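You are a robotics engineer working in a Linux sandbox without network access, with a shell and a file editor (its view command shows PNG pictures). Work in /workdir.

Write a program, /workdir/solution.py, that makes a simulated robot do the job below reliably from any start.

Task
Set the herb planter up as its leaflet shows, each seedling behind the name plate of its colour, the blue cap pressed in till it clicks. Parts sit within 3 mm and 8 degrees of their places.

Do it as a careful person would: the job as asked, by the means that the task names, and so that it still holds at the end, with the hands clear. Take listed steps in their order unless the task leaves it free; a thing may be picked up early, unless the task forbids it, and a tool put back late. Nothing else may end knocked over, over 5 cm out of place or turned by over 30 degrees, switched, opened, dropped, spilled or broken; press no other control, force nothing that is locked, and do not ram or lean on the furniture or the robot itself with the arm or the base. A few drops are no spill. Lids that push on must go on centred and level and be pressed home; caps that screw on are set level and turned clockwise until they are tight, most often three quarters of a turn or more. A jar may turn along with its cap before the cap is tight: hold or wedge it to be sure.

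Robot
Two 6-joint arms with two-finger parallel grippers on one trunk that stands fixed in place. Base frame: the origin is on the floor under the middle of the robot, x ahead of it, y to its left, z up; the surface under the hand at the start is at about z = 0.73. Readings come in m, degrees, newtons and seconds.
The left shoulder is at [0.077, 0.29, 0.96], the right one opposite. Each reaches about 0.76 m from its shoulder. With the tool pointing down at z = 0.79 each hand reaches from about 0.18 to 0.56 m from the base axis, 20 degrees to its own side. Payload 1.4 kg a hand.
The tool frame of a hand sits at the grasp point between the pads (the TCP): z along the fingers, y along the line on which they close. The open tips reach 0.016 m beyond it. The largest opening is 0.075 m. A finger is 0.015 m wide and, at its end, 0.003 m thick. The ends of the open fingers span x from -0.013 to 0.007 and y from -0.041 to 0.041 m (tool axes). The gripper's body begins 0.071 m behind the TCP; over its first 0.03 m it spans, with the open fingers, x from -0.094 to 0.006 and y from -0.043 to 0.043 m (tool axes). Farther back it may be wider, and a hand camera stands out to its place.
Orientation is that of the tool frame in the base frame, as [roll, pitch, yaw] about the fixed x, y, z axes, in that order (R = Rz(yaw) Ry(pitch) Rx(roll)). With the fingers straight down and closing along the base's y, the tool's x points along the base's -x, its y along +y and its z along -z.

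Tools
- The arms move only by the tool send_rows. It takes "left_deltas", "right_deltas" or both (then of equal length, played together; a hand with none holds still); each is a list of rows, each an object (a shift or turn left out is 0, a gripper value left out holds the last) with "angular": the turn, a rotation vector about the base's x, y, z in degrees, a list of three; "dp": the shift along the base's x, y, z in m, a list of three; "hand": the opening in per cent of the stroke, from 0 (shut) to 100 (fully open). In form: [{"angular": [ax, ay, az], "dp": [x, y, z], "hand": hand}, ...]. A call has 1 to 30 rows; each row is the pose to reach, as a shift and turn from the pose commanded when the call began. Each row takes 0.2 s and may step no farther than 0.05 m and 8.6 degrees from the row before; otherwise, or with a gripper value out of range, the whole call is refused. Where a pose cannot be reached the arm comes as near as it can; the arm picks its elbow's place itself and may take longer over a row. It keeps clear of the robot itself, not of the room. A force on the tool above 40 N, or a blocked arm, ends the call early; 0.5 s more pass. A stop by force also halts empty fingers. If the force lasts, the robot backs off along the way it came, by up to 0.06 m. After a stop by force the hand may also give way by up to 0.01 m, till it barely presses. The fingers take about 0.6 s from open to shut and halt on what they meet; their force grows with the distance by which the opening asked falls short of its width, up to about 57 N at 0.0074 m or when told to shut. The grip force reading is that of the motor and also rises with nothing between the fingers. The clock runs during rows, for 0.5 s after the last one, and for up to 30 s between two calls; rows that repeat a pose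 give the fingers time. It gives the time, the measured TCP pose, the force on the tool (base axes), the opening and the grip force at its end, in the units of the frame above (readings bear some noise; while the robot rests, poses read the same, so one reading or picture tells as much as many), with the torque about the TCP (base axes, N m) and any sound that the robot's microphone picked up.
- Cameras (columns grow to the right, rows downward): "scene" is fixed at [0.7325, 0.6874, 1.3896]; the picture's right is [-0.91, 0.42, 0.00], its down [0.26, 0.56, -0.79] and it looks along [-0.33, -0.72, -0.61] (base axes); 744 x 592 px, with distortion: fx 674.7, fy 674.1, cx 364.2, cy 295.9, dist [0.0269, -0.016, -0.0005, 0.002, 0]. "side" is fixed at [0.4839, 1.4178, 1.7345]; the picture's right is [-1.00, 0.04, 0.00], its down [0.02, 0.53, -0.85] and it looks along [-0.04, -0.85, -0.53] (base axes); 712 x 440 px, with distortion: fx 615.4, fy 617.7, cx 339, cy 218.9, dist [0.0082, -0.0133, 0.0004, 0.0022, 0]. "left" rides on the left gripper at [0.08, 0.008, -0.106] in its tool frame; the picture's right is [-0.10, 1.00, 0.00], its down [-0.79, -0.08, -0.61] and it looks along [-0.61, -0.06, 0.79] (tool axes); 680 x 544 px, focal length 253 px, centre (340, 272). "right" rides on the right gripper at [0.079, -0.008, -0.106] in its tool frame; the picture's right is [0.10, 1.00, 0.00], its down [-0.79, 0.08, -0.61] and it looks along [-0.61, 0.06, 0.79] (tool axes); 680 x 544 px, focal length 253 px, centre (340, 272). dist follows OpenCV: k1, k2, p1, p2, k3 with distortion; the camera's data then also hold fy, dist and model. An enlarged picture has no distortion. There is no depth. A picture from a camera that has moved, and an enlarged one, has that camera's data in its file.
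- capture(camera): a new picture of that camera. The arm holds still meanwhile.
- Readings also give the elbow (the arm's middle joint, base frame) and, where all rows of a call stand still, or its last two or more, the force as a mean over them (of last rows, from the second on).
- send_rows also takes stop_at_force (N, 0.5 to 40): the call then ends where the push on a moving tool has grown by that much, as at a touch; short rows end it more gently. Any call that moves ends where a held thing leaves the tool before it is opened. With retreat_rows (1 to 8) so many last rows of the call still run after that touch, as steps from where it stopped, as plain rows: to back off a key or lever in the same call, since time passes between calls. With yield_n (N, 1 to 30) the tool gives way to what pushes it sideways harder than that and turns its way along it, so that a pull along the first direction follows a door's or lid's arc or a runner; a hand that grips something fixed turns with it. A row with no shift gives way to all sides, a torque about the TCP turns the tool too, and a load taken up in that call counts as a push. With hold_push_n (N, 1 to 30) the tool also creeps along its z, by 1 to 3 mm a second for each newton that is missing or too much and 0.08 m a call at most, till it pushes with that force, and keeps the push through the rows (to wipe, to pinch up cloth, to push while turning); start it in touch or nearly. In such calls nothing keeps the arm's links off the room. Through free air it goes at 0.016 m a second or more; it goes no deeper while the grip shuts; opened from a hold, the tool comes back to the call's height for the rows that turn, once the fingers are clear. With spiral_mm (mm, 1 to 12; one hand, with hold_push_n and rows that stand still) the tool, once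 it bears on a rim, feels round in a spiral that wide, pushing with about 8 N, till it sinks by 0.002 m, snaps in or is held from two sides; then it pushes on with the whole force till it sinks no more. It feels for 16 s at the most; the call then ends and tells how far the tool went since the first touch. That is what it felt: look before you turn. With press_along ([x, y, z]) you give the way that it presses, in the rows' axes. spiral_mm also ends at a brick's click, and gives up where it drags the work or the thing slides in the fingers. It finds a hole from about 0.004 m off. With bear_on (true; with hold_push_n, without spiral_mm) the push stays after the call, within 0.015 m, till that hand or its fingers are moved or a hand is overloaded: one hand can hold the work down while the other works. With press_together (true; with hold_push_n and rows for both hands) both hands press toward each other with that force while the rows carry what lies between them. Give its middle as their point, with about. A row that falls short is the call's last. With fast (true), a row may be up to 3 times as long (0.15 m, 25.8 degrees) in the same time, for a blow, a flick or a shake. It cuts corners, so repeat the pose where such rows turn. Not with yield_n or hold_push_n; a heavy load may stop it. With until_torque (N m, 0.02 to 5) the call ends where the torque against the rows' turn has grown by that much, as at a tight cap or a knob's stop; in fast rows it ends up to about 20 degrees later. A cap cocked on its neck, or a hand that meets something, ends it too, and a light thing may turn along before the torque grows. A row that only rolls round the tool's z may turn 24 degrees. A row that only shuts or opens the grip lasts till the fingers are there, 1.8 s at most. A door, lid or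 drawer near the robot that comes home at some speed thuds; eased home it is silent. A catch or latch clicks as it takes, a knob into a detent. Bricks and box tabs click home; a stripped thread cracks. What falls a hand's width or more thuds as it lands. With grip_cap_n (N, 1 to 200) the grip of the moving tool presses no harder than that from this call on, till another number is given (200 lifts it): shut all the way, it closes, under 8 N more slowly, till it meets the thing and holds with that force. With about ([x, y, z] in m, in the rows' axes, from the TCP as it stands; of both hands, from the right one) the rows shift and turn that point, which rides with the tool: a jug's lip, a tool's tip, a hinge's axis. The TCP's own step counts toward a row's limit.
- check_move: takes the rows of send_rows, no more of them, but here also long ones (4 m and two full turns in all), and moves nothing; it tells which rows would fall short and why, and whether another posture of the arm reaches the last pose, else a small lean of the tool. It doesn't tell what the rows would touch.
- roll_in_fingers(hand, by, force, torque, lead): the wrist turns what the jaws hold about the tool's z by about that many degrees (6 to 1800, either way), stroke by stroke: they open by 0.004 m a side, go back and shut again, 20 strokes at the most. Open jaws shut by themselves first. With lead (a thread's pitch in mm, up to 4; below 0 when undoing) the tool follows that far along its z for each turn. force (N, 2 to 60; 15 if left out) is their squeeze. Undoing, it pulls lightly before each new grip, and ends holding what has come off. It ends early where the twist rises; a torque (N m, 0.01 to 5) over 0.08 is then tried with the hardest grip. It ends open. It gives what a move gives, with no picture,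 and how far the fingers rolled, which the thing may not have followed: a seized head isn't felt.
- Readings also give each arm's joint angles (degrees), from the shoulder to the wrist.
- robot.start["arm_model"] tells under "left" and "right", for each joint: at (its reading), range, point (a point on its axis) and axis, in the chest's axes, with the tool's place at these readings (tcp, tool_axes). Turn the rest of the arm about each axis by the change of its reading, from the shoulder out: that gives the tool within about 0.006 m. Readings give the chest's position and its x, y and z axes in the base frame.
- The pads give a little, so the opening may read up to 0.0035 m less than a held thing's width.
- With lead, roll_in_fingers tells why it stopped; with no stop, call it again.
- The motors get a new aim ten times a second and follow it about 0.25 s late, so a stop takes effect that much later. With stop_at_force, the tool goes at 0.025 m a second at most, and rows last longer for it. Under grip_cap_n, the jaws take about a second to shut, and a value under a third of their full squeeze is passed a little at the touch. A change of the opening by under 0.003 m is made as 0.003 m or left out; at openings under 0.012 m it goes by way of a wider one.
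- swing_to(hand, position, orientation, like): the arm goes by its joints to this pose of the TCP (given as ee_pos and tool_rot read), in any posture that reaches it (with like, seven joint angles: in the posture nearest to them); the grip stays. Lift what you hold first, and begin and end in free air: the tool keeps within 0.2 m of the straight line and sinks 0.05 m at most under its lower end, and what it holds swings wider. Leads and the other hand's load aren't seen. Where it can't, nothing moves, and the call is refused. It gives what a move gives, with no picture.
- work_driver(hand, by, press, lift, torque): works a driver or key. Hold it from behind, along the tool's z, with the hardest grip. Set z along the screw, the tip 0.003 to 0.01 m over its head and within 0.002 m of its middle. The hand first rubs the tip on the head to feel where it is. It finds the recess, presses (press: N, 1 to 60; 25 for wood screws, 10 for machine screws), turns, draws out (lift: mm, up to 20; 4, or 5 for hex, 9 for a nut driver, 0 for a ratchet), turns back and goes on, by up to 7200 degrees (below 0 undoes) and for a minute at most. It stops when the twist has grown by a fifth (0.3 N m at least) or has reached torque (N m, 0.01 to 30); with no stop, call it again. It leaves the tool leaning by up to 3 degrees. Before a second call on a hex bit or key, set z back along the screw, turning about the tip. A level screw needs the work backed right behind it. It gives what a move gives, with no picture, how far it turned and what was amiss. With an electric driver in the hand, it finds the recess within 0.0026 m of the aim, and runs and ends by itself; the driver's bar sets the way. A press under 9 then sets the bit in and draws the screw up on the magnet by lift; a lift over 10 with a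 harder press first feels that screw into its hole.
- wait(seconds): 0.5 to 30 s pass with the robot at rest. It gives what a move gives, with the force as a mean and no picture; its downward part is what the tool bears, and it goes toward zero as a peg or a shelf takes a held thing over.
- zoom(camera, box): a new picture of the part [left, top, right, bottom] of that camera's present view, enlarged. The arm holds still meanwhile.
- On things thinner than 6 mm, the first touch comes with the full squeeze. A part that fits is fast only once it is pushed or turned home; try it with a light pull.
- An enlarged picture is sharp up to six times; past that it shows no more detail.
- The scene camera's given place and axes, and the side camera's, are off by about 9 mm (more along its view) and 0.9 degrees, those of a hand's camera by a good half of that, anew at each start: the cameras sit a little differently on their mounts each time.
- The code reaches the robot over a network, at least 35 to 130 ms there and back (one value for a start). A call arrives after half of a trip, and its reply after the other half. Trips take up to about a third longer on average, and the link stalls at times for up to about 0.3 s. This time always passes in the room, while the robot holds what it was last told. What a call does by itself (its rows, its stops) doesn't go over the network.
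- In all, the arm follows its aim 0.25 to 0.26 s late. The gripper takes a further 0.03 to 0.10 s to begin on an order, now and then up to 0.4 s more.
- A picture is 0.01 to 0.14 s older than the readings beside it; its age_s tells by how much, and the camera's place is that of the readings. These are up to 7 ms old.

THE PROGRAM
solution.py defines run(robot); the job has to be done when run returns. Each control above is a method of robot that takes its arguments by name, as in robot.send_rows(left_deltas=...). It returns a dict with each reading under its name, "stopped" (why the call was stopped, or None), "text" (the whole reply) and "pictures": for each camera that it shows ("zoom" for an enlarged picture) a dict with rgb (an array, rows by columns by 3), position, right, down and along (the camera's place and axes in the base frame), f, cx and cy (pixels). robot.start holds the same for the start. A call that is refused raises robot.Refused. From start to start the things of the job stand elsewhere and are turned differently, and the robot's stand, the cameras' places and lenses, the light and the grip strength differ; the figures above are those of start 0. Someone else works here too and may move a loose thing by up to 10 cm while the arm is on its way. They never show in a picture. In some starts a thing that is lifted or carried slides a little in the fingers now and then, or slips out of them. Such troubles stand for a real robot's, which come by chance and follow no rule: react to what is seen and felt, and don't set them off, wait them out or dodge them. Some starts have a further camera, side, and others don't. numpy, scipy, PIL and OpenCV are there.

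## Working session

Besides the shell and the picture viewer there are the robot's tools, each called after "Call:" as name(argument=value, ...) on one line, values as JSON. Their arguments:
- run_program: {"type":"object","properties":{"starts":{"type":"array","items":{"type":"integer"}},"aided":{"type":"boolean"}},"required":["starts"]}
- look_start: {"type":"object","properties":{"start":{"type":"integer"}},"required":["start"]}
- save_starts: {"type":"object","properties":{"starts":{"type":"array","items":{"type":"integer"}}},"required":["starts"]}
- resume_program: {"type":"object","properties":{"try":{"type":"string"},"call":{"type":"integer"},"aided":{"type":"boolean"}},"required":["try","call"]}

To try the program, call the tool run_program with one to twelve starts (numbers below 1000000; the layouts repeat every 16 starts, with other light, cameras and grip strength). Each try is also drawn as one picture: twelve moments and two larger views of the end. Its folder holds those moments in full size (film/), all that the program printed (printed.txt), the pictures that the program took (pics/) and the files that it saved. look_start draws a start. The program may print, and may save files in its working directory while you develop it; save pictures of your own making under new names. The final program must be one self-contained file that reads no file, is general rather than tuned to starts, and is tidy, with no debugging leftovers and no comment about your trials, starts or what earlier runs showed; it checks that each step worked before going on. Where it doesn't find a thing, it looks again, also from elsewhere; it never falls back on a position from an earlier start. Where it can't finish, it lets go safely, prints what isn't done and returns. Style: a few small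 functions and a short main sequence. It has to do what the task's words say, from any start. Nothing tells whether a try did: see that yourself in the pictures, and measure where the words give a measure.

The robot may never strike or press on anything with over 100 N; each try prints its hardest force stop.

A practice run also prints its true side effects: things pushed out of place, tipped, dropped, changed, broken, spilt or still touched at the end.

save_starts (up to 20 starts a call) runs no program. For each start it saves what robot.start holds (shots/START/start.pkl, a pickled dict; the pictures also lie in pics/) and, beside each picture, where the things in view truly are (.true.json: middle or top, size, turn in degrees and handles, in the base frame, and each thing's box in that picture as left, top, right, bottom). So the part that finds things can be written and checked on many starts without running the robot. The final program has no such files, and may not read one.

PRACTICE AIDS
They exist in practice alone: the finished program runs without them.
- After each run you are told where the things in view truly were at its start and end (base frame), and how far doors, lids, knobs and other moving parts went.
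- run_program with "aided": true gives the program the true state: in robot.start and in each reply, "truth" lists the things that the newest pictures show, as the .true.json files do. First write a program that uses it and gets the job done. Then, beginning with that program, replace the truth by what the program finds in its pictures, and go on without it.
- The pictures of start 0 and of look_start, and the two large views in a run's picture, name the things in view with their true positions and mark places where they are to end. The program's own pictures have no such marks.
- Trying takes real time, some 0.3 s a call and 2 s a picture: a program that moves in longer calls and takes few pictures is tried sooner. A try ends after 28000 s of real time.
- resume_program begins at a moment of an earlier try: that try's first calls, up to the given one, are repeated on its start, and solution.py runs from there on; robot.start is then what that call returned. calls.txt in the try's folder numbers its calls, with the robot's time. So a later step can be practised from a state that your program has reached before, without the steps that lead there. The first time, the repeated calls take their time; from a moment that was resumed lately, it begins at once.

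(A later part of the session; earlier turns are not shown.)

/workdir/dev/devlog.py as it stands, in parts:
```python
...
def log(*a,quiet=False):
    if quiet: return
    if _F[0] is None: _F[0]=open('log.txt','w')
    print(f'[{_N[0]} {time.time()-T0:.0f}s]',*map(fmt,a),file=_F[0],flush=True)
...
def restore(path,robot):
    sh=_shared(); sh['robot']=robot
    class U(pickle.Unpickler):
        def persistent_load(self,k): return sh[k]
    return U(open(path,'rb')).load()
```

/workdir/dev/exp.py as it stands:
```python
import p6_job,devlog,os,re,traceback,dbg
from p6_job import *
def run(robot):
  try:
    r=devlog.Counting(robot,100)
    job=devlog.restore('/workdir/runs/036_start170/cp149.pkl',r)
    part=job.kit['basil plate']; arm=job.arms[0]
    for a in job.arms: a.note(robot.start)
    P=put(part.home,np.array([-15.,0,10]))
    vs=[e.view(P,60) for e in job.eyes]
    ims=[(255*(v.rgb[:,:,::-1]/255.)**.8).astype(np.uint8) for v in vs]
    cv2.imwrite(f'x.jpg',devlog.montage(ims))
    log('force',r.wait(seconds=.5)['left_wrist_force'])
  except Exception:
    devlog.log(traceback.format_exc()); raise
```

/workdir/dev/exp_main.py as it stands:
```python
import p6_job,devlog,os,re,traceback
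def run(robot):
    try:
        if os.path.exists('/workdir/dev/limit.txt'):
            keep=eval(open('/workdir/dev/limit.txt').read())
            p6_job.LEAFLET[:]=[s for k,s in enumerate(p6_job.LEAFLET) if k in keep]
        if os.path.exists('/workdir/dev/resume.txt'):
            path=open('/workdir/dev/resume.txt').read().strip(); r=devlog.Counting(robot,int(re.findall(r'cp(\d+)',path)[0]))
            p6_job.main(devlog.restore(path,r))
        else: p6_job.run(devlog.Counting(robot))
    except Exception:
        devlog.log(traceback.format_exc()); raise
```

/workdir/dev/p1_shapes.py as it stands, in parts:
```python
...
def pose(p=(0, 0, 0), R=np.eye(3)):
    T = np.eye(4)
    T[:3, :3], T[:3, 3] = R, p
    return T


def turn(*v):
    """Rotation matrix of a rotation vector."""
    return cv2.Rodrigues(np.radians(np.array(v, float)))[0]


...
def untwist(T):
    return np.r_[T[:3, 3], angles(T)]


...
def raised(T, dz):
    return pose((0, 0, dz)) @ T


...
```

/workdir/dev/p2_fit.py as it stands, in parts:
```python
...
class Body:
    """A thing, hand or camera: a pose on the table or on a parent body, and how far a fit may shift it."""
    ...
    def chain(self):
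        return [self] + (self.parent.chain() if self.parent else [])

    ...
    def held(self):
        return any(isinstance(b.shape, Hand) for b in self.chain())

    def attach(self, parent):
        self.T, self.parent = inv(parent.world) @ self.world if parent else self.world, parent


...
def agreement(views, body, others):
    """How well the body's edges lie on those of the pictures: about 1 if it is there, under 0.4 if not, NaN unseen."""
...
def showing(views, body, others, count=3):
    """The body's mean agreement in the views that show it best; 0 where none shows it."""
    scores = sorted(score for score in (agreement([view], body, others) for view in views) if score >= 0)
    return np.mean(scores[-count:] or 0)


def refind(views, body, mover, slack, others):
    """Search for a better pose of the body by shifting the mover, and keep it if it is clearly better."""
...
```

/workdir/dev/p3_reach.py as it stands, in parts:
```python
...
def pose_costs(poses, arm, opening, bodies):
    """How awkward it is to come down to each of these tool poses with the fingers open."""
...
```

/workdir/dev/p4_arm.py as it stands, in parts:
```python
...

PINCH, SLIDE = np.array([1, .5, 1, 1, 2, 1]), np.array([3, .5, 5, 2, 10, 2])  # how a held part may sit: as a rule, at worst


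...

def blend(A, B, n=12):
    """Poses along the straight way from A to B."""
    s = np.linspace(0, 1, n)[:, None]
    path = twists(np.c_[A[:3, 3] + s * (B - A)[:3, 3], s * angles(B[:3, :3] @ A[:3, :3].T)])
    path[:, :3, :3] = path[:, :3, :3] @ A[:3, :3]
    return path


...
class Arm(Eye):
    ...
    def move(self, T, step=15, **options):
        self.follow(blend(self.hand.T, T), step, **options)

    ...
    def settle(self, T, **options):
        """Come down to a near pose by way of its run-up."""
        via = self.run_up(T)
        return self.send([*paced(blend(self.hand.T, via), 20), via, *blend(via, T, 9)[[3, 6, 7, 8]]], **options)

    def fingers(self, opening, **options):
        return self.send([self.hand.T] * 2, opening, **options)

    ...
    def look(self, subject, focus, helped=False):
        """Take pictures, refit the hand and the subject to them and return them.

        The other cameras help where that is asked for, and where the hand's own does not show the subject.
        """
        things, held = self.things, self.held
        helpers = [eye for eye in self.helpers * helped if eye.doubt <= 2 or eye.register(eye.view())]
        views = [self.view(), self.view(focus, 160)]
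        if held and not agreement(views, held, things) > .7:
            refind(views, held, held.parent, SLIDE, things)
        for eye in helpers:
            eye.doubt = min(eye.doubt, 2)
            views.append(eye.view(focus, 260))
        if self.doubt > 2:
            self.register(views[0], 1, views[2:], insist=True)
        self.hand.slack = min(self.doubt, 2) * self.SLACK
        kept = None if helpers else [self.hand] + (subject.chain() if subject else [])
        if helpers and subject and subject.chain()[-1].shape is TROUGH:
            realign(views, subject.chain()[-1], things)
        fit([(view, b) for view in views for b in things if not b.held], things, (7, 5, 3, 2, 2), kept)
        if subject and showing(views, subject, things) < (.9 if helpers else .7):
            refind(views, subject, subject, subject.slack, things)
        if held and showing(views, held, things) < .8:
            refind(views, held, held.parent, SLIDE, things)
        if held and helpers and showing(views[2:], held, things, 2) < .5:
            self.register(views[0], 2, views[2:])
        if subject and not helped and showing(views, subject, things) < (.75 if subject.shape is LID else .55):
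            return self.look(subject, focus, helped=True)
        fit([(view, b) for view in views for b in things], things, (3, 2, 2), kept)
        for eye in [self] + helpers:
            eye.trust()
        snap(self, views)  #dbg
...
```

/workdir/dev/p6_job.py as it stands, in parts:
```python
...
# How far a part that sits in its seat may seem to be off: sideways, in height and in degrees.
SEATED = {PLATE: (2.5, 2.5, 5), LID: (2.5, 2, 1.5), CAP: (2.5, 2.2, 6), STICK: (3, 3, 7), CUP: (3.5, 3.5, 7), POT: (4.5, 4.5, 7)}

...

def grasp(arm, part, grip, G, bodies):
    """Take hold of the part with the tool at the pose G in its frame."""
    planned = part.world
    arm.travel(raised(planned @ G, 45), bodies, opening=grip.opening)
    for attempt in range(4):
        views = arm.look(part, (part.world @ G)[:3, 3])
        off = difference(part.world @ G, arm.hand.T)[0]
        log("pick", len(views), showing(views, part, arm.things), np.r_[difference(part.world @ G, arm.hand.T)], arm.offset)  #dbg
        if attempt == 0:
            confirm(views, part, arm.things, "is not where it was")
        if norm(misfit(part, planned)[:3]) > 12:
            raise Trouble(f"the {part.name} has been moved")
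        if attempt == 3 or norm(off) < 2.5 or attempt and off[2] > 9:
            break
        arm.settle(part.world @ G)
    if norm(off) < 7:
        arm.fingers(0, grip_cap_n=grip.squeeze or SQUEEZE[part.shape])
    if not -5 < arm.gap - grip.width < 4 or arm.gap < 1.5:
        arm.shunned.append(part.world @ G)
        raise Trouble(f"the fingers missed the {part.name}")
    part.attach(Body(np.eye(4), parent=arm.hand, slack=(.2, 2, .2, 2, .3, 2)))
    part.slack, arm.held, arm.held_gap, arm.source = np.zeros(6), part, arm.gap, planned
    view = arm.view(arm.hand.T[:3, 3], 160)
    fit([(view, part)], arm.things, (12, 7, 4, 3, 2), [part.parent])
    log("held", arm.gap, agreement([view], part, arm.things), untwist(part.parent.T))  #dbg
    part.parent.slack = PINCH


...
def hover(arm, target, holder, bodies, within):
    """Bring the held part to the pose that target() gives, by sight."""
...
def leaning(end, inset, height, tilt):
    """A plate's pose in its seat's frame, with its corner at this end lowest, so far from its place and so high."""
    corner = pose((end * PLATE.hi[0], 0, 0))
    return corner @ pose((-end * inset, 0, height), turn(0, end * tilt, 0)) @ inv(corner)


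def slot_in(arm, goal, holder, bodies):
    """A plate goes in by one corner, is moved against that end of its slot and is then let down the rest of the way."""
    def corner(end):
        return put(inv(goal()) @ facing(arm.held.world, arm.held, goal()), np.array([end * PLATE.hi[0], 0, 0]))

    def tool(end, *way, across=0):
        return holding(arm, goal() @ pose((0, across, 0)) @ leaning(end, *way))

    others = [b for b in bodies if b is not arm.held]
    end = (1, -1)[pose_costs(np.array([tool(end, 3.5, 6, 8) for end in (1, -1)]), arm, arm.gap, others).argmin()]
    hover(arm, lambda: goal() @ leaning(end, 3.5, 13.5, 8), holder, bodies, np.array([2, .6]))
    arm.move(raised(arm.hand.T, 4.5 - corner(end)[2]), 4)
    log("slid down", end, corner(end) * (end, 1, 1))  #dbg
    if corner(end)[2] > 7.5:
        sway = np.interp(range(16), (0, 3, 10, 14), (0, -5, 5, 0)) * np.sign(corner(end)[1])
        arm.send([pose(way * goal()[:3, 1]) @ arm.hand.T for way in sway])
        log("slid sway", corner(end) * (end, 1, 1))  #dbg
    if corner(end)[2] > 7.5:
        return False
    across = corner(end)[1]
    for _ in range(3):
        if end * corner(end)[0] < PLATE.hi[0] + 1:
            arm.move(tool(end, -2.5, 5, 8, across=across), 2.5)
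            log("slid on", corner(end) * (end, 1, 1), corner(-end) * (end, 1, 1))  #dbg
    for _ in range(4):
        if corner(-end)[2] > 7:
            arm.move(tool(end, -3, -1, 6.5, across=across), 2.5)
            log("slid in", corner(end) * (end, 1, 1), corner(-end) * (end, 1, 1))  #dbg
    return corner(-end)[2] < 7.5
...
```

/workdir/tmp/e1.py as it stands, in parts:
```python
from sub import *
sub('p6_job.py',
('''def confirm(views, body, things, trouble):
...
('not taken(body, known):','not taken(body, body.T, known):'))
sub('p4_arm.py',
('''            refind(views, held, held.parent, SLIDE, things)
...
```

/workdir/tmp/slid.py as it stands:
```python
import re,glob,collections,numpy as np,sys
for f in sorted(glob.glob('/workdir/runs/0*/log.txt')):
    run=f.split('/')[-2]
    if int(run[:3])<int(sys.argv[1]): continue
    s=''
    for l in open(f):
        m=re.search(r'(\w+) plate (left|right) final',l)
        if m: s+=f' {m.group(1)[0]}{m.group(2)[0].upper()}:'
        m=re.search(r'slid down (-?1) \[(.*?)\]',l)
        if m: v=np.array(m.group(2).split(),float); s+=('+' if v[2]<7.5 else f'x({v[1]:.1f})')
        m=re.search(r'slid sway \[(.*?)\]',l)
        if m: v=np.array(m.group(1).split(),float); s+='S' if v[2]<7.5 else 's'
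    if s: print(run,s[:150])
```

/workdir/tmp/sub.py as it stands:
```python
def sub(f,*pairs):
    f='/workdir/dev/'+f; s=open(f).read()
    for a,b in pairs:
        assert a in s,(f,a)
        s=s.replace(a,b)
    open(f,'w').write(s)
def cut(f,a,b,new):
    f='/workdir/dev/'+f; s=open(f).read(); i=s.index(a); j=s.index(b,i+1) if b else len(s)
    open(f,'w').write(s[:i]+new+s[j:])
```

```bash
cd /workdir; cp dev/exp_main.py dev/exp.py; cat > tmp/inhand.py <<'E'
import sys,glob; sys.path.insert(0,'/workdir/dev')
import os; os.chdir('/tmp')
from p6_job import *
import devlog
for f in sys.argv[1:]:
    job=devlog.restore(f,None)
    for a in job.arms:
        if a.held and a.held.shape is PLATE:
            T=inv(a.hand.T)@a.held.world; T0=a.held.T
            for U in (T0,T):
                n=U[:3,1]*np.sign(U[1,1]); print(f[-25:],a.name,'normal',np.degrees(n[[0,2]]).round(2),'y at tcp',round(n@U[:3,3],2),end=' | ')
            print(untwist(inv(a.mount)@a.camera.T))
E
python3 tmp/inhand.py /workdir/runs/036_start170/cp{149,274,482,1018}.pkl /workdir/runs/028_start143/cp*.pkl 2>&1 | tail
```

```text
ns/036_start170/cp149.pkl left normal [-0.3 -0.1] y at tcp -1.19 | ns/036_start170/cp149.pkl left normal [-1.   1.7] y at tcp -0.26 | [-1.5  4.1 -0.6 -0.1 -0.2 -0.3]
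ns/036_start170/cp274.pkl left normal [-0.3 -0.1] y at tcp -1.19 | ns/036_start170/cp274.pkl left normal [-1.2  1.7] y at tcp -0.28 | [-1.5  4.1 -0.6 -0.1 -0.2 -0.3]
ns/036_start170/cp482.pkl left normal [-0.3 -0.1] y at tcp -1.19 | ns/036_start170/cp482.pkl left normal [-1.1  1.7] y at tcp -0.27 | [-1.5  4.1 -0.6 -0.1 -0.2 -0.3]
s/036_start170/cp1018.pkl left normal [-0.3 -0.1] y at tcp -1.19 | s/036_start170/cp1018.pkl left normal [-1.3  1.4] y at tcp -0.5 | [-1.5  4.1 -0.6 -0.1 -0.2 -0.3]
ns/028_start143/cp214.pkl left normal [-0.5  0.1] y at tcp -0.93 | ns/028_start143/cp214.pkl left normal [-1.5  0.7] y at tcp -0.58 | [-3.6 -1.2 -3.  -0.1  0.2 -0.4]
```

```bash
cd /workdir; cat > tmp/e2.py <<'E'
from sub import *
sub('p6_job.py',
('PLATE: (2.5, 2.5, 5), LID: (2.5, 2, 1.5)','PLATE: (5, 2.5, 5), LID: (5, 2, 1.5)'),
('''def grasp(arm, part, grip, G, bodies):
''','''def squared(T):
    """Where a flat part at this pose in the tool frame ends up when the fingers close on its faces."""
    R = turn(*np.degrees(np.cross(T[:3, 1], (0, np.sign(T[1, 1]), 0))))
    return pose(R @ T[:3, 3] * (1, 0, 1), R @ T[:3, :3])


def grasp(arm, part, grip, G, bodies):
'''),
('''    part.attach(Body(np.eye(4), parent=arm.hand, slack=(.2, 2, .2, 2, .3, 2)))
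''','''    part.attach(Body(np.eye(4), parent=arm.hand, slack=CLOSING * freedom(part)))
    part.T = squared(part.T) if part.shape is PLATE else part.T
'''),
('    part.parent.slack = PINCH\n','    part.parent.slack = PINCH * freedom(part)\n'))
cut('p6_job.py','    others = [b for b in bodies if b is not arm.held]\n    end =','    across = corner(end)[1]\n','''    tools = np.array([tool(end, 3.5, 6, 8) for end in (1, -1)])
    unseen = np.array([1, -1]) * (goal()[:3, 0] @ tools[0, :3, 0]) < 0
    end = (1, -1)[(pose_costs(tools, arm, arm.gap, [b for b in bodies if b is not arm.held]) + 3 * unseen).argmin()]
    hover(arm, lambda: goal() @ leaning(end, 3.5, 13.5, 8), holder, bodies, np.array([2, .6]))
    for aside in (0, 1.4, -1.4, 2.8, -2.8):
        if aside:
            arm.settle(tool(end, 3.5, 13, 8, across=aside))
        arm.move(raised(arm.hand.T, 4.5 - corner(end)[2]), 4)
        log("slid down", end, corner(end) * (end, 1, 1), aside, unseen[int(end < 0)])  #dbg
        if corner(end)[2] < 7.5:
            break
    else:
        return False
''')
sub('p4_arm.py',
('''PINCH, SLIDE = np.array([1, .5, 1, 1, 2, 1]), np.array([3, .5, 5, 2, 10, 2])  # how a held part may sit: as a rule, at worst
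''','''# How a part may shift in the fingers: as they close, as a rule and at worst.
CLOSING, PINCH, SLIDE = np.array([(.2, 2, .2, 2, .3, 2), (1, .5, 1, 1, 2, 1), (3, .5, 5, 2, 10, 2)])
'''),
('''def blend(A''','''def freedom(part):
    """A plate stays flat between the fingers."""
    return np.array([1, .1, 1, 0, 1, 0]) if part.shape is PLATE else 1


def blend(A'''),
('''        if held and not agreement(views, held, things) > .7:
            refind(views, held, held.parent, SLIDE, things)''','''        if held and not agreement(views, held, things) > .7:
            refind(views, held, held.parent, SLIDE * freedom(held), things)'''),
('''        if held and showing(views, held, things) < .8:
            refind(views, held, held.parent, SLIDE, things)''','''        if held and showing(views, held, things) < .8:
            refind(views, held, held.parent, SLIDE * freedom(held), things)'''),
('if helpers and subject and subject.chain()[-1].shape is TROUGH:','if helpers and subject and subject.shape in (TROUGH, PLATE) and subject.chain()[-1].shape is TROUGH:'))
E
cd tmp; cat sub.py; python3 e2.py; cd ..; sed -n '/^def slot_in/,/^def feel_in/p' dev/p6_job.py; echo "[0]" > dev/limit.txt
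```

```text
def sub(f,*pairs):
    f='/workdir/dev/'+f; s=open(f).read()
    for a,b in pairs:
        assert a in s,(f,a)
        s=s.replace(a,b)
    open(f,'w').write(s)
def cut(f,a,b,new):
    f='/workdir/dev/'+f; s=open(f).read(); i=s.index(a); j=s.index(b,i+1) if b else len(s)
    open(f,'w').write(s[:i]+new+s[j:])
def slot_in(arm, goal, holder, bodies):
    """A plate goes in by one corner, is moved against that end of its slot and is then let down the rest of the way."""
    def corner(end):
        return put(inv(goal()) @ facing(arm.held.world, arm.held, goal()), np.array([end * PLATE.hi[0], 0, 0]))

    def tool(end, *way, across=0):
        return holding(arm, goal() @ pose((0, across, 0)) @ leaning(end, *way))

    tools = np.array([tool(end, 3.5, 6, 8) for end in (1, -1)])
    unseen = np.array([1, -1]) * (goal()[:3, 0] @ tools[0, :3, 0]) < 0
    end = (1, -1)[(pose_costs(tools, arm, arm.gap, [b for b in bodies if b is not arm.held]) + 3 * unseen).argmin()]
    hover(arm, lambda: goal() @ leaning(end, 3.5, 13.5, 8), holder, bodies, np.array([2, .6]))
    for aside in (0, 1.4, -1.4, 2.8, -2.8):
        if aside:
            arm.settle(tool(end, 3.5, 13, 8, across=aside))
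        arm.move(raised(arm.hand.T, 4.5 - corner(end)[2]), 4)
        log("slid down", end, corner(end) * (end, 1, 1), aside, unseen[int(end < 0)])  #dbg
        if corner(end)[2] < 7.5:
            break
    else:
        return False
    across = corner(end)[1]
    for _ in range(3):
        if end * corner(end)[0] < PLATE.hi[0] + 1:
            arm.move(tool(end, -2.5, 5, 8, across=across), 2.5)
            log("slid on", corner(end) * (end, 1, 1), corner(-end) * (end, 1, 1))  #dbg
    for _ in range(4):
        if corner(-end)[2] > 7:
            arm.move(tool(end, -3, -1, 6.5, across=across), 2.5)
            log("slid in", corner(end) * (end, 1, 1), corner(-end) * (end, 1, 1))  #dbg
    return corner(-end)[2] < 7.5


def feel_in(arm, goal, holder, bodies):
```

Call:
run_program(starts=[170,143,165,141,152,129])

```text
start 170: the program ran to its end; ended at 185 s after 168 calls; force stops 0; side effects: none; picture: runs/039_start170/film.png
truly, at the start (base frame, m): planter lid middle [0.672, 0.112, 0.738], turned 135.0 degrees; growing cup middle [0.265, 0.153, 0.752], turned -84.0 degrees; basil seedling middle [0.702, -0.122, 0.772], turned 90.0 degrees; basil name plate middle [0.441, -0.088, 0.754], turned -62.0 degrees; growing cup middle [0.376, 0.159, 0.752], turned -45.0 degrees; chives seedling middle [0.718, -0.027, 0.772], turned -141.0 degrees; chives name plate middle [0.371, 0.044, 0.754], turned -62.0 degrees; growing cup middle [0.396, 0.291, 0.752], turned 10.0 degrees; thyme seedling middle [0.624, -0.107, 0.772], turned 152.0 degrees; thyme name plate middle [0.406, -0.022, 0.754], turned -62.0 degrees; dipstick middle [0.538, -0.114, 0.77], turned -75.0 degrees; filler cap middle [0.593, -0.222, 0.74], turned -19.0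 degrees; plum jar middle [0.187, 0.265, 0.753], turned -63.0 degrees; lemon jar middle [0.247, 0.325, 0.753], turned -45.0 degrees; label rack middle [0.406, -0.022, 0.738], turned -62.0 degrees; planter trough middle [0.52, 0.04, 0.761], turned -45.0 degrees
truly, at the end (base frame, m): planter lid middle [0.672, 0.112, 0.738], turned 135.0 degrees; growing cup middle [0.265, 0.153, 0.752], turned -84.0 degrees; basil seedling middle [0.702, -0.122, 0.772], turned 90.0 degrees; basil name plate middle [0.427, 0.076, 0.756], turned -45.0 degrees; growing cup middle [0.376, 0.159, 0.752], turned -45.0 degrees; chives seedling middle [0.718, -0.027, 0.772], turned -141.0 degrees; chives name plate middle [0.472, 0.031, 0.756], turned -45.0 degrees; growing cup middle [0.396, 0.291, 0.752], turned 10.0 degrees; thyme seedling middle [0.624, -0.107, 0.772], turned 152.0 degrees; thyme name plate middle [0.518, -0.015, 0.756], turned -45.0 degrees; dipstick middle [0.538, -0.114, 0.77], turned -75.0 degrees; filler cap middle [0.593, -0.222, 0.74], turned -19.0 degrees; address label middle [0.368, 0.495, 0.805], turned -45.0 degrees; fig jar middle [0.308, 0.385, 0.753], turned -27.0 degrees; lemon jar middle [0.247, 0.325, 0.753], turned -45.0 degrees; lime jar middle [0.247, 0.445, 0.753], turned -36.0 degrees
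The planter is set up.

start 143: the program ran to its end; ended at 270 s after 268 calls; force stops 0; side effects: none; picture: runs/039_start143/film.png
truly, at the start (base frame, m): planter lid middle [0.593, -0.086, 0.738], turned -144.0 degrees; growing cup middle [0.541, 0.181, 0.752], turned 42.0 degrees; basil seedling middle [0.32, -0.205, 0.772], turned -107.0 degrees; basil name plate middle [0.355, 0.014, 0.754], turned -126.0 degrees; growing cup middle [0.773, 0.079, 0.752], turned -21.0 degrees; chives seedling middle [0.388, -0.218, 0.772], turned 148.0 degrees; chives name plate middle [0.442, 0.136, 0.754], turned -126.0 degrees; growing cup middle [0.606, 0.213, 0.752], turned 44.0 degrees; thyme seedling middle [0.301, -0.119, 0.772], turned -156.0 degrees; thyme name plate middle [0.398, 0.075, 0.754], turned -126.0 degrees; dipstick middle [0.288, -0.032, 0.77], turned -137.0 degrees; filler cap middle [0.225, -0.115, 0.74], turned -26.0 degrees; dipstick block middle [0.288, -0.032, 0.744], turned -137.0 degrees; planter trough middle [0.464, -0.026, 0.761], turned -135.0 degrees; label rack middle [0.398, 0.075, 0.738], turned -126.0 degrees; wooden tray middle [0.17, -0.339, 0.747], turned -135.0 degrees
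truly, at the end (base frame, m): planter lid middle [0.593, -0.086, 0.738], turned -144.0 degrees; growing cup middle [0.541, 0.181, 0.752], turned 42.0 degrees; basil seedling middle [0.32, -0.205, 0.772], turned -107.0 degrees; basil name plate middle [0.501, 0.068, 0.756], turned -136.0 degrees; growing cup middle [0.773, 0.079, 0.752], turned -21.0 degrees; chives seedling middle [0.388, -0.218, 0.772], turned 148.0 degrees; chives name plate middle [0.456, 0.022, 0.756], turned -135.0 degrees; growing cup middle [0.606, 0.213, 0.752], turned 44.0 degrees; thyme seedling middle [0.301, -0.119, 0.772], turned -156.0 degrees; thyme name plate middle [0.411, -0.023, 0.756], turned -135.0 degrees; dipstick middle [0.288, -0.032, 0.77], turned -137.0 degrees; filler cap middle [0.225, -0.115, 0.74], turned -26.0 degrees; wooden tray middle [0.17, -0.339, 0.747], turned -135.0 degrees; label rack middle [0.399, 0.075, 0.738], turned -126.0 degrees; dipstick block middle [0.288, -0.032, 0.744], turned -137.0 degrees; planter trough middle [0.464, -0.026, 0.761], turned -135.0 degrees
The planter is set up.

start 165: the program ran to its end; ended at 253 s after 231 calls; force stops 0; side effects: none; picture: runs/039_start165/film.png
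truly, at the start (base frame, m): planter lid middle [0.488, 0.14, 0.738], turned -136.0 degrees; growing cup middle [0.32, -0.002, 0.752], turned -160.0 degrees; basil seedling middle [0.702, -0.198, 0.772], turned -37.0 degrees; basil name plate middle [0.509, -0.192, 0.754], turned -41.0 degrees; growing cup middle [0.48, 0.243, 0.752], turned -37.0 degrees; chives seedling middle [0.786, -0.102, 0.772], turned -20.0 degrees; chives name plate middle [0.396, -0.093, 0.754], turned -41.0 degrees; growing cup middle [0.359, 0.132, 0.752], turned 147.0 degrees; thyme seedling middle [0.656, -0.238, 0.772], turned -130.0 degrees; thyme name plate middle [0.453, -0.143, 0.754], turned -41.0 degrees; dipstick middle [0.546, -0.275, 0.77], turned -62.0 degrees; filler cap middle [0.622, -0.324, 0.74], turned -32.0 degrees; plum jar middle [0.223, 0.159, 0.753], turned -63.0 degrees; label rack middle [0.453, -0.143, 0.738], turned -41.0 degrees; lemon jar middle [0.283, 0.219, 0.753], turned -45.0 degrees; dipstick block middle [0.546, -0.275, 0.744], turned -62.0 degrees
truly, at the end (base frame, m): planter lid middle [0.488, 0.14, 0.738], turned -136.0 degrees; growing cup middle [0.32, -0.002, 0.752], turned -160.0 degrees; basil seedling middle [0.702, -0.198, 0.772], turned -37.0 degrees; basil name plate middle [0.463, -0.03, 0.756], turned -46.0 degrees; growing cup middle [0.48, 0.243, 0.752], turned -37.0 degrees; chives seedling middle [0.786, -0.102, 0.772], turned -20.0 degrees; chives name plate middle [0.508, -0.075, 0.756], turned -46.0 degrees; growing cup middle [0.359, 0.132, 0.752], turned 147.0 degrees; thyme seedling middle [0.656, -0.238, 0.772], turned -130.0 degrees; thyme name plate middle [0.553, -0.12, 0.756], turned -45.0 degrees; dipstick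 middle [0.546, -0.275, 0.77], turned -62.0 degrees; filler cap middle [0.622, -0.324, 0.74], turned -32.0 degrees; address label middle [0.403, 0.389, 0.805], turned -45.0 degrees; fig jar middle [0.343, 0.279, 0.753], turned -27.0 degrees; lime jar middle [0.283, 0.339, 0.753], turned -36.0 degrees; label feeder middle [0.421, 0.407, 0.767], turned -45.0 degrees
The planter is set up.

start 141: the program ran to its end; ended at 312 s after 277 calls; force stops 0; side effects: none; picture: runs/039_start141/film.png
truly, at the start (base frame, m): planter lid middle [0.585, -0.151, 0.738], turned 36.0 degrees; growing cup middle [0.599, 0.225, 0.752], turned -54.0 degrees; basil seedling middle [0.317, -0.216, 0.772], turned -138.0 degrees; basil name plate middle [0.366, 0.035, 0.754], turned -137.0 degrees; growing cup middle [0.695, 0.111, 0.752], turned -116.0 degrees; chives seedling middle [0.368, -0.192, 0.772], turned -148.0 degrees; chives name plate middle [0.475, 0.138, 0.754], turned -137.0 degrees; growing cup middle [0.747, 0.019, 0.752], turned 21.0 degrees; thyme seedling middle [0.319, -0.135, 0.772], turned -150.0 degrees; thyme name plate middle [0.421, 0.087, 0.754], turned -137.0 degrees; dipstick middle [0.272, -0.048, 0.77], turned -130.0 degrees; filler cap middle [0.246, -0.138, 0.74], turned -155.0 degrees; dipstick block middle [0.272, -0.048, 0.744], turned -130.0 degrees; planter trough middle [0.464, -0.026, 0.761], turned -135.0 degrees; label rack middle [0.421, 0.087, 0.738], turned -137.0 degrees; wooden tray middle [0.17, -0.339, 0.747], turned -135.0 degrees
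truly, at the end (base frame, m): planter lid middle [0.585, -0.151, 0.738], turned 36.0 degrees; growing cup middle [0.599, 0.225, 0.752], turned -54.0 degrees; basil seedling middle [0.317, -0.216, 0.772], turned -138.0 degrees; basil name plate middle [0.501, 0.067, 0.756], turned -135.0 degrees; growing cup middle [0.695, 0.111, 0.752], turned -116.0 degrees; chives seedling middle [0.368, -0.192, 0.772], turned -148.0 degrees; chives name plate middle [0.455, 0.023, 0.756], turned -135.0 degrees; growing cup middle [0.747, 0.019, 0.752], turned 21.0 degrees; thyme seedling middle [0.319, -0.135, 0.772], turned -150.0 degrees; thyme name plate middle [0.411, -0.023, 0.756], turned -135.0 degrees; dipstick middle [0.272, -0.048, 0.77], turned -130.0 degrees; filler cap middle [0.246, -0.138, 0.74], turned -155.0 degrees; wooden tray middle [0.17, -0.339, 0.747], turned -135.0 degrees; label rack middle [0.422, 0.086, 0.738], turned -137.0 degrees; dipstick block middle [0.272, -0.048, 0.744], turned -130.0 degrees; planter trough middle [0.464, -0.026, 0.761], turned -135.0 degrees
The planter is set up.

start 152: the program ran to its end; ended at 182 s after 179 calls; force stops 0; side effects: none; picture: runs/039_start152/film.png
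truly, at the start (base frame, m): planter lid middle [0.622, 0.107, 0.738], turned -82.0 degrees; growing cup middle [0.515, 0.141, 0.752], turned 13.0 degrees; basil seedling middle [0.449, -0.3, 0.772], turned -111.0 degrees; basil name plate middle [0.334, -0.078, 0.754], turned -79.0 degrees; growing cup middle [0.42, 0.126, 0.752], turned 52.0 degrees; chives seedling middle [0.572, -0.258, 0.772], turned 139.0 degrees; chives name plate middle [0.305, 0.069, 0.754], turned -79.0 degrees; growing cup middle [0.621, -0.174, 0.752], turned -74.0 degrees; thyme seedling middle [0.395, -0.29, 0.772], turned -90.0 degrees; thyme name plate middle [0.32, -0.004, 0.754], turned -79.0 degrees; dipstick middle [0.294, -0.194, 0.77], turned -87.0 degrees; filler cap middle [0.304, -0.29, 0.74], turned -75.0 degrees; dipstick block middle [0.294, -0.194, 0.744], turned -87.0 degrees; plum jar middle [0.37, 0.305, 0.753], turned -108.0 degrees; planter trough middle [0.446, -0.09, 0.761], turned -90.0 degrees; lemon jar middle [0.455, 0.305, 0.753], turned -90.0 degrees
truly, at the end (base frame, m): planter lid middle [0.622, 0.107, 0.738], turned -82.0 degrees; growing cup middle [0.515, 0.141, 0.752], turned 13.0 degrees; basil seedling middle [0.449, -0.3, 0.772], turned -111.0 degrees; basil name plate middle [0.406, 0.001, 0.756], turned -90.0 degrees; growing cup middle [0.42, 0.126, 0.752], turned 52.0 degrees; chives seedling middle [0.572, -0.258, 0.772], turned 139.0 degrees; chives name plate middle [0.406, -0.062, 0.756], turned -90.0 degrees; growing cup middle [0.621, -0.174, 0.752], turned -74.0 degrees; thyme seedling middle [0.395, -0.29, 0.772], turned -90.0 degrees; thyme name plate middle [0.406, -0.126, 0.756], turned -90.0 degrees; dipstick middle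 [0.294, -0.194, 0.77], turned -87.0 degrees; filler cap middle [0.304, -0.29, 0.74], turned -75.0 degrees; plum jar middle [0.37, 0.305, 0.753], turned -108.0 degrees; cherry jar middle [0.37, 0.39, 0.753], turned -117.0 degrees; lemon jar middle [0.455, 0.305, 0.753], turned -90.0 degrees; apricot jar middle [0.455, 0.39, 0.753], turned -99.0 degrees
The planter is set up.

start 129: the program ran to its end; ended at 170 s after 154 calls; force stops 0; side effects: none; picture: runs/039_start129/film.png
truly, at the start (base frame, m): planter lid middle [0.686, 0.042, 0.738], turned 134.0 degrees; growing cup middle [0.226, 0.096, 0.752], turned -73.0 degrees; basil seedling middle [0.63, -0.11, 0.772], turned -76.0 degrees; basil name plate middle [0.4, -0.103, 0.754], turned -57.0 degrees; growing cup middle [0.303, 0.157, 0.752], turned -87.0 degrees; chives seedling middle [0.722, -0.089, 0.772], turned -65.0 degrees; chives name plate middle [0.319, 0.024, 0.754], turned -57.0 degrees; growing cup middle [0.461, 0.215, 0.752], turned -85.0 degrees; thyme seedling middle [0.57, -0.162, 0.772], turned -67.0 degrees; thyme name plate middle [0.36, -0.039, 0.754], turned -57.0 degrees; dipstick middle [0.497, -0.14, 0.77], turned -22.0 degrees; filler cap middle [0.512, -0.232, 0.74], turned -10.0 degrees; label rack middle [0.36, -0.039, 0.738], turned -57.0 degrees; dipstick block middle [0.497, -0.14, 0.744], turned -22.0 degrees; lemon jar middle [0.212, 0.29, 0.753], turned -45.0 degrees; fig jar middle [0.272, 0.35, 0.753], turned -27.0 degrees
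truly, at the end (base frame, m): planter lid middle [0.686, 0.042, 0.738], turned 134.0 degrees; growing cup middle [0.226, 0.096, 0.752], turned -73.0 degrees; basil seedling middle [0.63, -0.11, 0.772], turned -76.0 degrees; basil name plate middle [0.392, 0.041, 0.756], turned -45.0 degrees; growing cup middle [0.303, 0.157, 0.752], turned -87.0 degrees; chives seedling middle [0.722, -0.089, 0.772], turned -65.0 degrees; chives name plate middle [0.437, -0.004, 0.756], turned -45.0 degrees; growing cup middle [0.461, 0.215, 0.752], turned -85.0 degrees; thyme seedling middle [0.57, -0.162, 0.772], turned -67.0 degrees; thyme name plate middle [0.483, -0.049, 0.756], turned -45.0 degrees; dipstick middle [0.497, -0.14, 0.77], turned -22.0 degrees; filler cap middle [0.512, -0.232, 0.74], turned -10.0 degrees; address label middle [0.332, 0.46, 0.805], turned -45.0 degrees; fig jar middle [0.272, 0.35, 0.753], turned -27.0 degrees; lemon jar middle [0.212, 0.29, 0.753], turned -45.0 degrees; label feeder middle [0.351, 0.478, 0.767], turned -45.0 degrees
The planter is set up.
```

```bash
cd /workdir; python3 tmp/slid.py 39; for r in 143 165 141; do echo $r; grep "slid down\|hover\|final\|TROUB" runs/039_start$r/log.txt | cut -c1-150 | head -30; done
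```

```text
039_start129  cL:+ bL:+ tL:+
039_start141  bL:x(1.1)+ tR:x(-0.7)x(1.9)x(-1.6)x(3.0)x(-1.9)x(-0.3)x(1.8)x(-0.6)x(2.3)x(-2.3)+ cL:x(0.9)x(2.6)x(-2.1)x(4.4)x(-3.8)+
039_start143  tR:+ bL:x(-0.1)x(2.5)x(-2.6)x(3.4)x(-2.8)x(-1.8)x(3.6)x(-3.2)x(3.6)x(-3.6)+ cL:+
039_start152  cR:+ bR:x(-0.1)x(2.2)+ tR:+
039_start165  cR:x(-0.4)+ tR:x(2.8)x(-0.5)x(-1.1)x(2.4)x(-2.3)+ bR:+
039_start170  cL:+ bL:+ tL:+
143
[1 54s] thyme plate right final width 4 depth 10 [ 47.4 492.8 -16.2 161.3  -2.9  -6.4] [ 37.7 433.6 -14.2 161.3  -3.   -6.7]
[4 86s] hover [-0.6  0.5 19.3  0.   0.8 -0.1] 1.10 [105. 106. 102. 103.  65.] [-0.8 -0.  -0.1 -0.   0.4 -0. ]
[5 97s] hover [ 3.  -0.   2.9 -0.1 -0.5  0.1] 1.10 [102. 104.  91. 100.  84.] [-0.8 -0.  -0.3 -0.   0.4 -0. ]
[6 107s] hover [ 0.6  0.8  0.8 -0.1  0.1  0.1] 1.09 [103. 102.  93. 103.  84.] [-0.8 -0.  -0.1 -0.   0.6 -0. ]
[6 109s] slid down -1 [18.3  0.3  4.3] 0 False
[7 129s] basil plate left final width 4 depth 10 [-50.  420.6 -22.6 180.8   0.2  74.8] [-32.7 488.9 -20.6 180.8   0.2 102. ]
[10 165s] hover [-0.9  0.8 21.9 -0.8 -0.4  0.4] 1.06 [104. 105. 102.  98.  81.] [ 0.2 -0.1 -0.7 -0.   0.2 -0. ]
[11 174s] hover [-1.5 -1.   0.3 -0.2  0.6 -0.6] 1.05 [ 98. 105.  98.  93.  66.] [ 0.1 -0.1 -0.4  0.   0.1 -0. ]
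[12 182s] hover [ 0.3 -0.9  0.  -0.2  0.3 -0.2] 1.04 [ 93. 105. 101.  93.  61.] [ 0.  -0.1 -0.1  0.  -0.  -0. ]
[13 191s] hover [-0.1  0.8 -2.   0.4 -0.3  0.3] 1.04 [ 96. 105.  97. 104.  60.] [ 0.2 -0.1 -0.3 -0.   0.2 -0. ]
[13 194s] slid down 1 [19.1 -0.1  9.5] 0 False
[13 198s] slid down 1 [19.3  2.5  8.8] 1.40 False
[13 205s] slid down 1 [19.  -2.6  8.7] -1.40 False
[13 209s] slid down 1 [18.6  3.4  8.4] 2.80 False
[13 212s] slid down 1 [18.  -2.8  8. ] -2.80 False
[14 220s] hover [-2.  -0.4  8.3  0.1 -0.   0.1] 1.05 [ 92. 105.  96.  98.  64.] [ 0.1 -0.  -0.6 -0.   0.4 -0. ]
[15 227s] hover [-1.2 -1.5  1.1 -0.5  0.8 -0.1] 1.03 [ 90. 105.  95.  86.  55.] [ 0.1 -0.1 -0.5 -0.   0.3 -0. ]
[16 237s] hover [ 0.2  1.4 -2.1  0.2  0.6  0. ] 1.05 [ 90. 105.  97.  98.  54.] [ 0.1 -0.  -0.5 -0.   0.  -0. ]
[17 247s] hover [-0.7  1.7 -0.5  0.4  0.2  0.1] 1.04 [100. 104.  91. 104.  55.] [ 0.2 -0.  -0.4 -0.  -0.1 -0. ]
[18 257s] hover [ 1.3 -0.8 -0.5 -0.1 -0.4  0.1] 1.04 [ 81. 102.  95.  90.  67.] [ 0.1 -0.1 -0.1 -0.  -0.1 -0. ]
[18 259s] slid down 1 [20.7 -1.8  8.9] 0 False
[18 263s] slid down 1 [19.2  3.6  8.2] 1.40 False
[18 266s] slid down 1 [17.1 -3.2  7.9] -1.40 False
[18 269s] slid down 1 [19.3  3.6  7.9] 2.80 False
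[18 272s] slid down 1 [17.6 -3.6  8.2] -2.80 False
[19 280s] hover [-2.   0.6  6.4  0.5 -0.6  0.1] 1.06 [101. 105.  95.  99.  84.] [ 0.2 -0.1 -0.4 -0.   0.4 -0. ]
[20 289s] hover [ 0.3 -1.9  3.5 -0.8  0.2 -0.2] 1.04 [ 88. 104. 101.  90.  43.] [ 0.1 -0.1 -0.5 -0.   0.3 -0. ]
[21 299s] hover [-0.4  0.1  2.   0.   0.1 -0.3] 1.05 [ 94. 104.  96.  93.  76.] [ 0.2 -0.1 -0.2 -0.   0.1 -0. ]
[21 301s] slid down 1 [18.1  0.2  4.2] 0 False
[22 314s] chives plate left final width 4 depth 10 [-17.  428.  -19.7 180.6   1.  -72.4] [-29.7 493.9 -17.7 180.6   1.  -74.9]
165
[1 57s] chives plate right final width 4 depth 10 [ 30.9 412.1 -22.6 180.6   9.9  70.7] [ 26.4 518.7 -20.6 180.3   9.8  68.9]
[6 99s] hover [-3.2  1.4 21.1 -0.7  0.  -0.3] 1.03 [ 92. 101.  91.  72.  84.] [ 0.   0.  -0.9  0.  -0.1  0. ]
[7 109s] hover [ 0.6  4.  -3.   0.9  0.   0.3] 1.07 [ 80.  94. 101.  96.  68.] [ 0.4  0.  -1.4  0.  -0.2  0. ]
[8 120s] hover [-0.4  0.6 -1.8  0.2 -0.5 -0.2] 1.05 [ 81. 105. 102. 101.  78.] [ 0.4  0.  -1.3  0.   0.4  0. ]
[8 122s] slid down 1 [18.4 -0.4  9.3] 0 False
[8 128s] slid down 1 [18.9 -0.   6.9] 1.40 False
[9 144s] thyme plate right final width 4 depth 10 [ 25.6 425.9 -17.  174.2  22.8  64. ] [ 22.9 526.4 -15.  174.   22.7  63.5]
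[14 178s] hover [-4.1  3.5 18.9  0.   0.4 -0. ] 1.03 [86. 93. 66. 72. 89.] [ 0.1  0.1 -0.7 -0.  -0.5 -0. ]
[15 190s] hover [ 0.1  0.6  1.   0.3 -0.2 -0. ] 1.04 [88. 98. 81. 91. 83.] [ 0.6  0.1 -1.2  0.   0.  -0. ]
[15 193s] slid down 1 [19.   2.8  8.7] 0 False
[15 202s] slid down 1 [17.5 -0.5  8.5] 1.40 False
[15 205s] slid down 1 [18.9 -1.1  8.3] -1.40 False
[15 209s] slid down 1 [19.   2.4  8.4] 2.80 False
[15 212s] slid down 1 [18.6 -2.3  8.3] -2.80 False
[16 221s] hover [ 0.5  0.4  6.2  0.2 -0.5 -0.2] 1.06 [95. 92. 89. 84. 78.] [ 0.5  0.1 -1.1  0.   0.2 -0. ]
[17 232s] hover [-3.   0.6  1.2 -0.2  0.2 -0.2] 1.05 [92. 94. 78. 89. 98.] [ 0.2  0.  -1.4  0.   0.2 -0. ]
[18 244s] hover [ 0.3 -1.5  1.6 -0.2 -0.1  0. ] 1.07 [77. 93. 92. 84. 95.] [ 0.1  0.  -1.4  0.   0.4 -0. ]
[19 254s] hover [ 0.2 -0.5  1.1  0.  -0.1 -0.1] 1.08 [93. 94. 96. 87. 92.] [ 0.1  0.  -1.5  0.   0.3 -0. ]
[19 257s] slid down 1 [18.4  0.3  4.9] 0 False
[20 274s] basil plate right final width 4 depth 10 [  8.7 500.  -22.4 183.2  -0.4  49.3] [ 28.5 509.2 -20.4 183.2  -0.4  71.2]
[24 303s] hover [ 5.6 -1.5 20.7 -0.1  0.4  0.4] 1.05 [104. 105. 103. 103.  85.] [ 0.2  0.  -0.8 -0.   0.1  0. ]
[25 313s] hover [ 0.1  1.  -0.5  0.1  0.1 -0.4] 1.10 [ 97. 105. 100.  98.  57.] [ 0.2  0.  -0.6 -0.   0.4  0. ]
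[26 323s] hover [-2.  -0.6 -1.1 -0.2 -0.4  0.1] 1.09 [ 98. 105. 103. 102.  63.] [ 0.2  0.  -0.4 -0.   0.5  0. ]
[26 326s] slid down 1 [17.7 -0.1  6.3] 0 False
141
[1 64s] basil plate left final width 4 depth 10 [-39.2 392.5 -12.6 174.5  -9.5 -76.3] [-26.8 490.  -10.6 172.5  -9.  -64.6]
[4 100s] hover [-3.8 -3.3 22.3 -0.2  1.2 -0.5] 1.07 [ 90. 102.  92. 103.  74.] [ 0.1 -0.   0.1 -0.   0.6 -0. ]
[5 109s] hover [-0.4 -1.6 -0.9 -0.4  0.3  0.2] 1.07 [100. 103.  95.  98.  71.] [ 0.   0.   0.1 -0.   0.6 -0. ]
[6 118s] hover [-0.2  0.5 -1.2  0.1  0.3  0. ] 1.06 [103. 104. 102.  95.  67.] [ 0.1 -0.   0.1 -0.   0.9 -0. ]
[6 121s] slid down -1 [18.8  1.1  9.5] 0 False
[6 126s] slid down -1 [17.3  0.3  3.5] 1.40 False
[7 145s] thyme plate right final width 4 depth 10 [ 47.2 520.6 -18.2 162.2   2.5   7.4] [ 38.5 437.5 -16.2 162.3  -0.5  -1.7]
[11 182s] hover [-1.9 -0.1 19.4 -0.   1.2 -0.3] 1.11 [93. 89. 92. 96. 75.] [ 0.   0.1  0.   0.   0.7 -0. ]
[12 194s] hover [ 2.2  2.   1.7  0.3 -0.7  0.1] 1.11 [103. 104. 102.  88.  79.] [ 0.1  0.  -0.3  0.   0.3 -0. ]
[13 207s] hover [ 0.3 -0.3  1.4 -0.2 -0.1 -0.2] 1.11 [ 98. 106. 100.  89.  83.] [ 0.1  0.  -0.4 -0.   0.3 -0. ]
[13 210s] slid down -1 [19.  -0.7  8.7] 0 False
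[13 213s] slid down -1 [18.2  1.9  8.3] 1.40 False
[13 217s] slid down -1 [17.1 -1.6  8.4] -1.40 False
[13 221s] slid down -1 [19.   3.   8.4] 2.80 False
[13 225s] slid down -1 [19.2 -1.9  8.1] -2.80 False
[14 232s] hover [ 4.  -1.4  9.9  0.  -0.3 -0. ] 1.10 [ 91. 105. 101.  94.  75.] [ 0.1  0.  -0.5 -0.   0.4 -0. ]
[15 242s] hover [-3.2  0.7 -0.3  0.   0.8  0.2] 1.12 [103. 103.  98.  86.  88.] [ 0.   0.  -0.3 -0.   0.6 -0. ]
[16 251s] hover [ 0.  -0.7 -0.6 -0.2  0.1 -0.1] 1.11 [103. 103.  97.  82.  78.] [ 0.1  0.  -0.3 -0.   0.7 -0. ]
[16 254s] slid down -1 [18.5 -0.3  8.9] 0 False
[16 259s] slid down -1 [18.7  1.8  8.8] 1.40 False
[16 262s] slid down -1 [18.1 -0.6  8.5] -1.40 False
[16 267s] slid down -1 [18.2  2.3  8.4] 2.80 False
[16 270s] slid down -1 [18.2 -2.3  8.1] -2.80 False
[17 278s] hover [ 3.9 -2.2  9.4 -0.1 -0.5 -0.1] 1.10 [100. 100. 106.  91.  69.] [ 0.2  0.  -0.6 -0.   0.7 -0. ]
[18 288s] hover [-4.   1.4 -0.7 -0.3  1.   0.1] 1.13 [ 90. 101. 106.  89.  81.] [ 0.1  0.  -0.2 -0.   0.9 -0. ]
[19 296s] hover [ 0.7  0.4  0.6  0.  -0.1  0.1] 1.12 [101. 102.  99.  87.  78.] [ 0.2  0.  -0.4 -0.   0.8 -0. ]
[19 299s] slid down -1 [17.4  0.3  4.9] 0 False
[20 317s] chives plate left final width 4 depth 10 [-16.8 451.5 -17.5 175.6   0.  -55.1] [-30.6 477.8 -15.5 175.6   0.  -69. ]
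[23 346s] hover [ 4.6  5.2 19.5  0.  -0.1 -0.3] 1.11 [98. 91. 59. 90. 93.] [ 0.3 -0.  -0.4 -0.  -0.2  0. ]
[24 356s] hover [ 0.3  0.6 -1.2 -0.  -0.1 -0.2] 1.10 [ 99. 100.  41.  87.  82.] [ 0.5 -0.  -0.3 -0.  -0.3  0. ]
```

```bash
cd /workdir; cat > tmp/e3.py <<'E'
from sub import *
cut('p6_job.py','    for aside in (0, 1.4, -1.4, 2.8, -2.8):','    across = corner(end)[1]\n','''    MISS(arm, lambda a: tool(end, 3.5, 13, 8, across=a))  #dbg
    arm.move(raised(arm.hand.T, 4.5 - corner(end)[2]), 4)
    log("slid down", end, corner(end) * (end, 1, 1), unseen[int(end < 0)])  #dbg
    for nudge in np.arange(2.5, 9):
        if corner(end)[2] > 7.5:
            arm.move(tool(end, 3.5, 4.5, 8, across=corner(end)[1] - np.copysign(nudge, corner(end)[1])), 2)
            log("slid nudge", nudge, corner(end) * (end, 1, 1))  #dbg
    if corner(end)[2] > 7.5:
        return False
''')
sub('p6_job.py',('def slot_in(','def MISS(arm, f): pass  #dbg\ndef slot_in('))
E
cd tmp; python3 e3.py; cd ..; cat > dev/exp.py <<'E'
import p6_job,exp_main,itertools
c=itertools.cycle([1.2,-1.2,2,-2])
p6_job.MISS=lambda arm,f: arm.settle(f(next(c)))
run=exp_main.run
E
```

```text
(no output)
```

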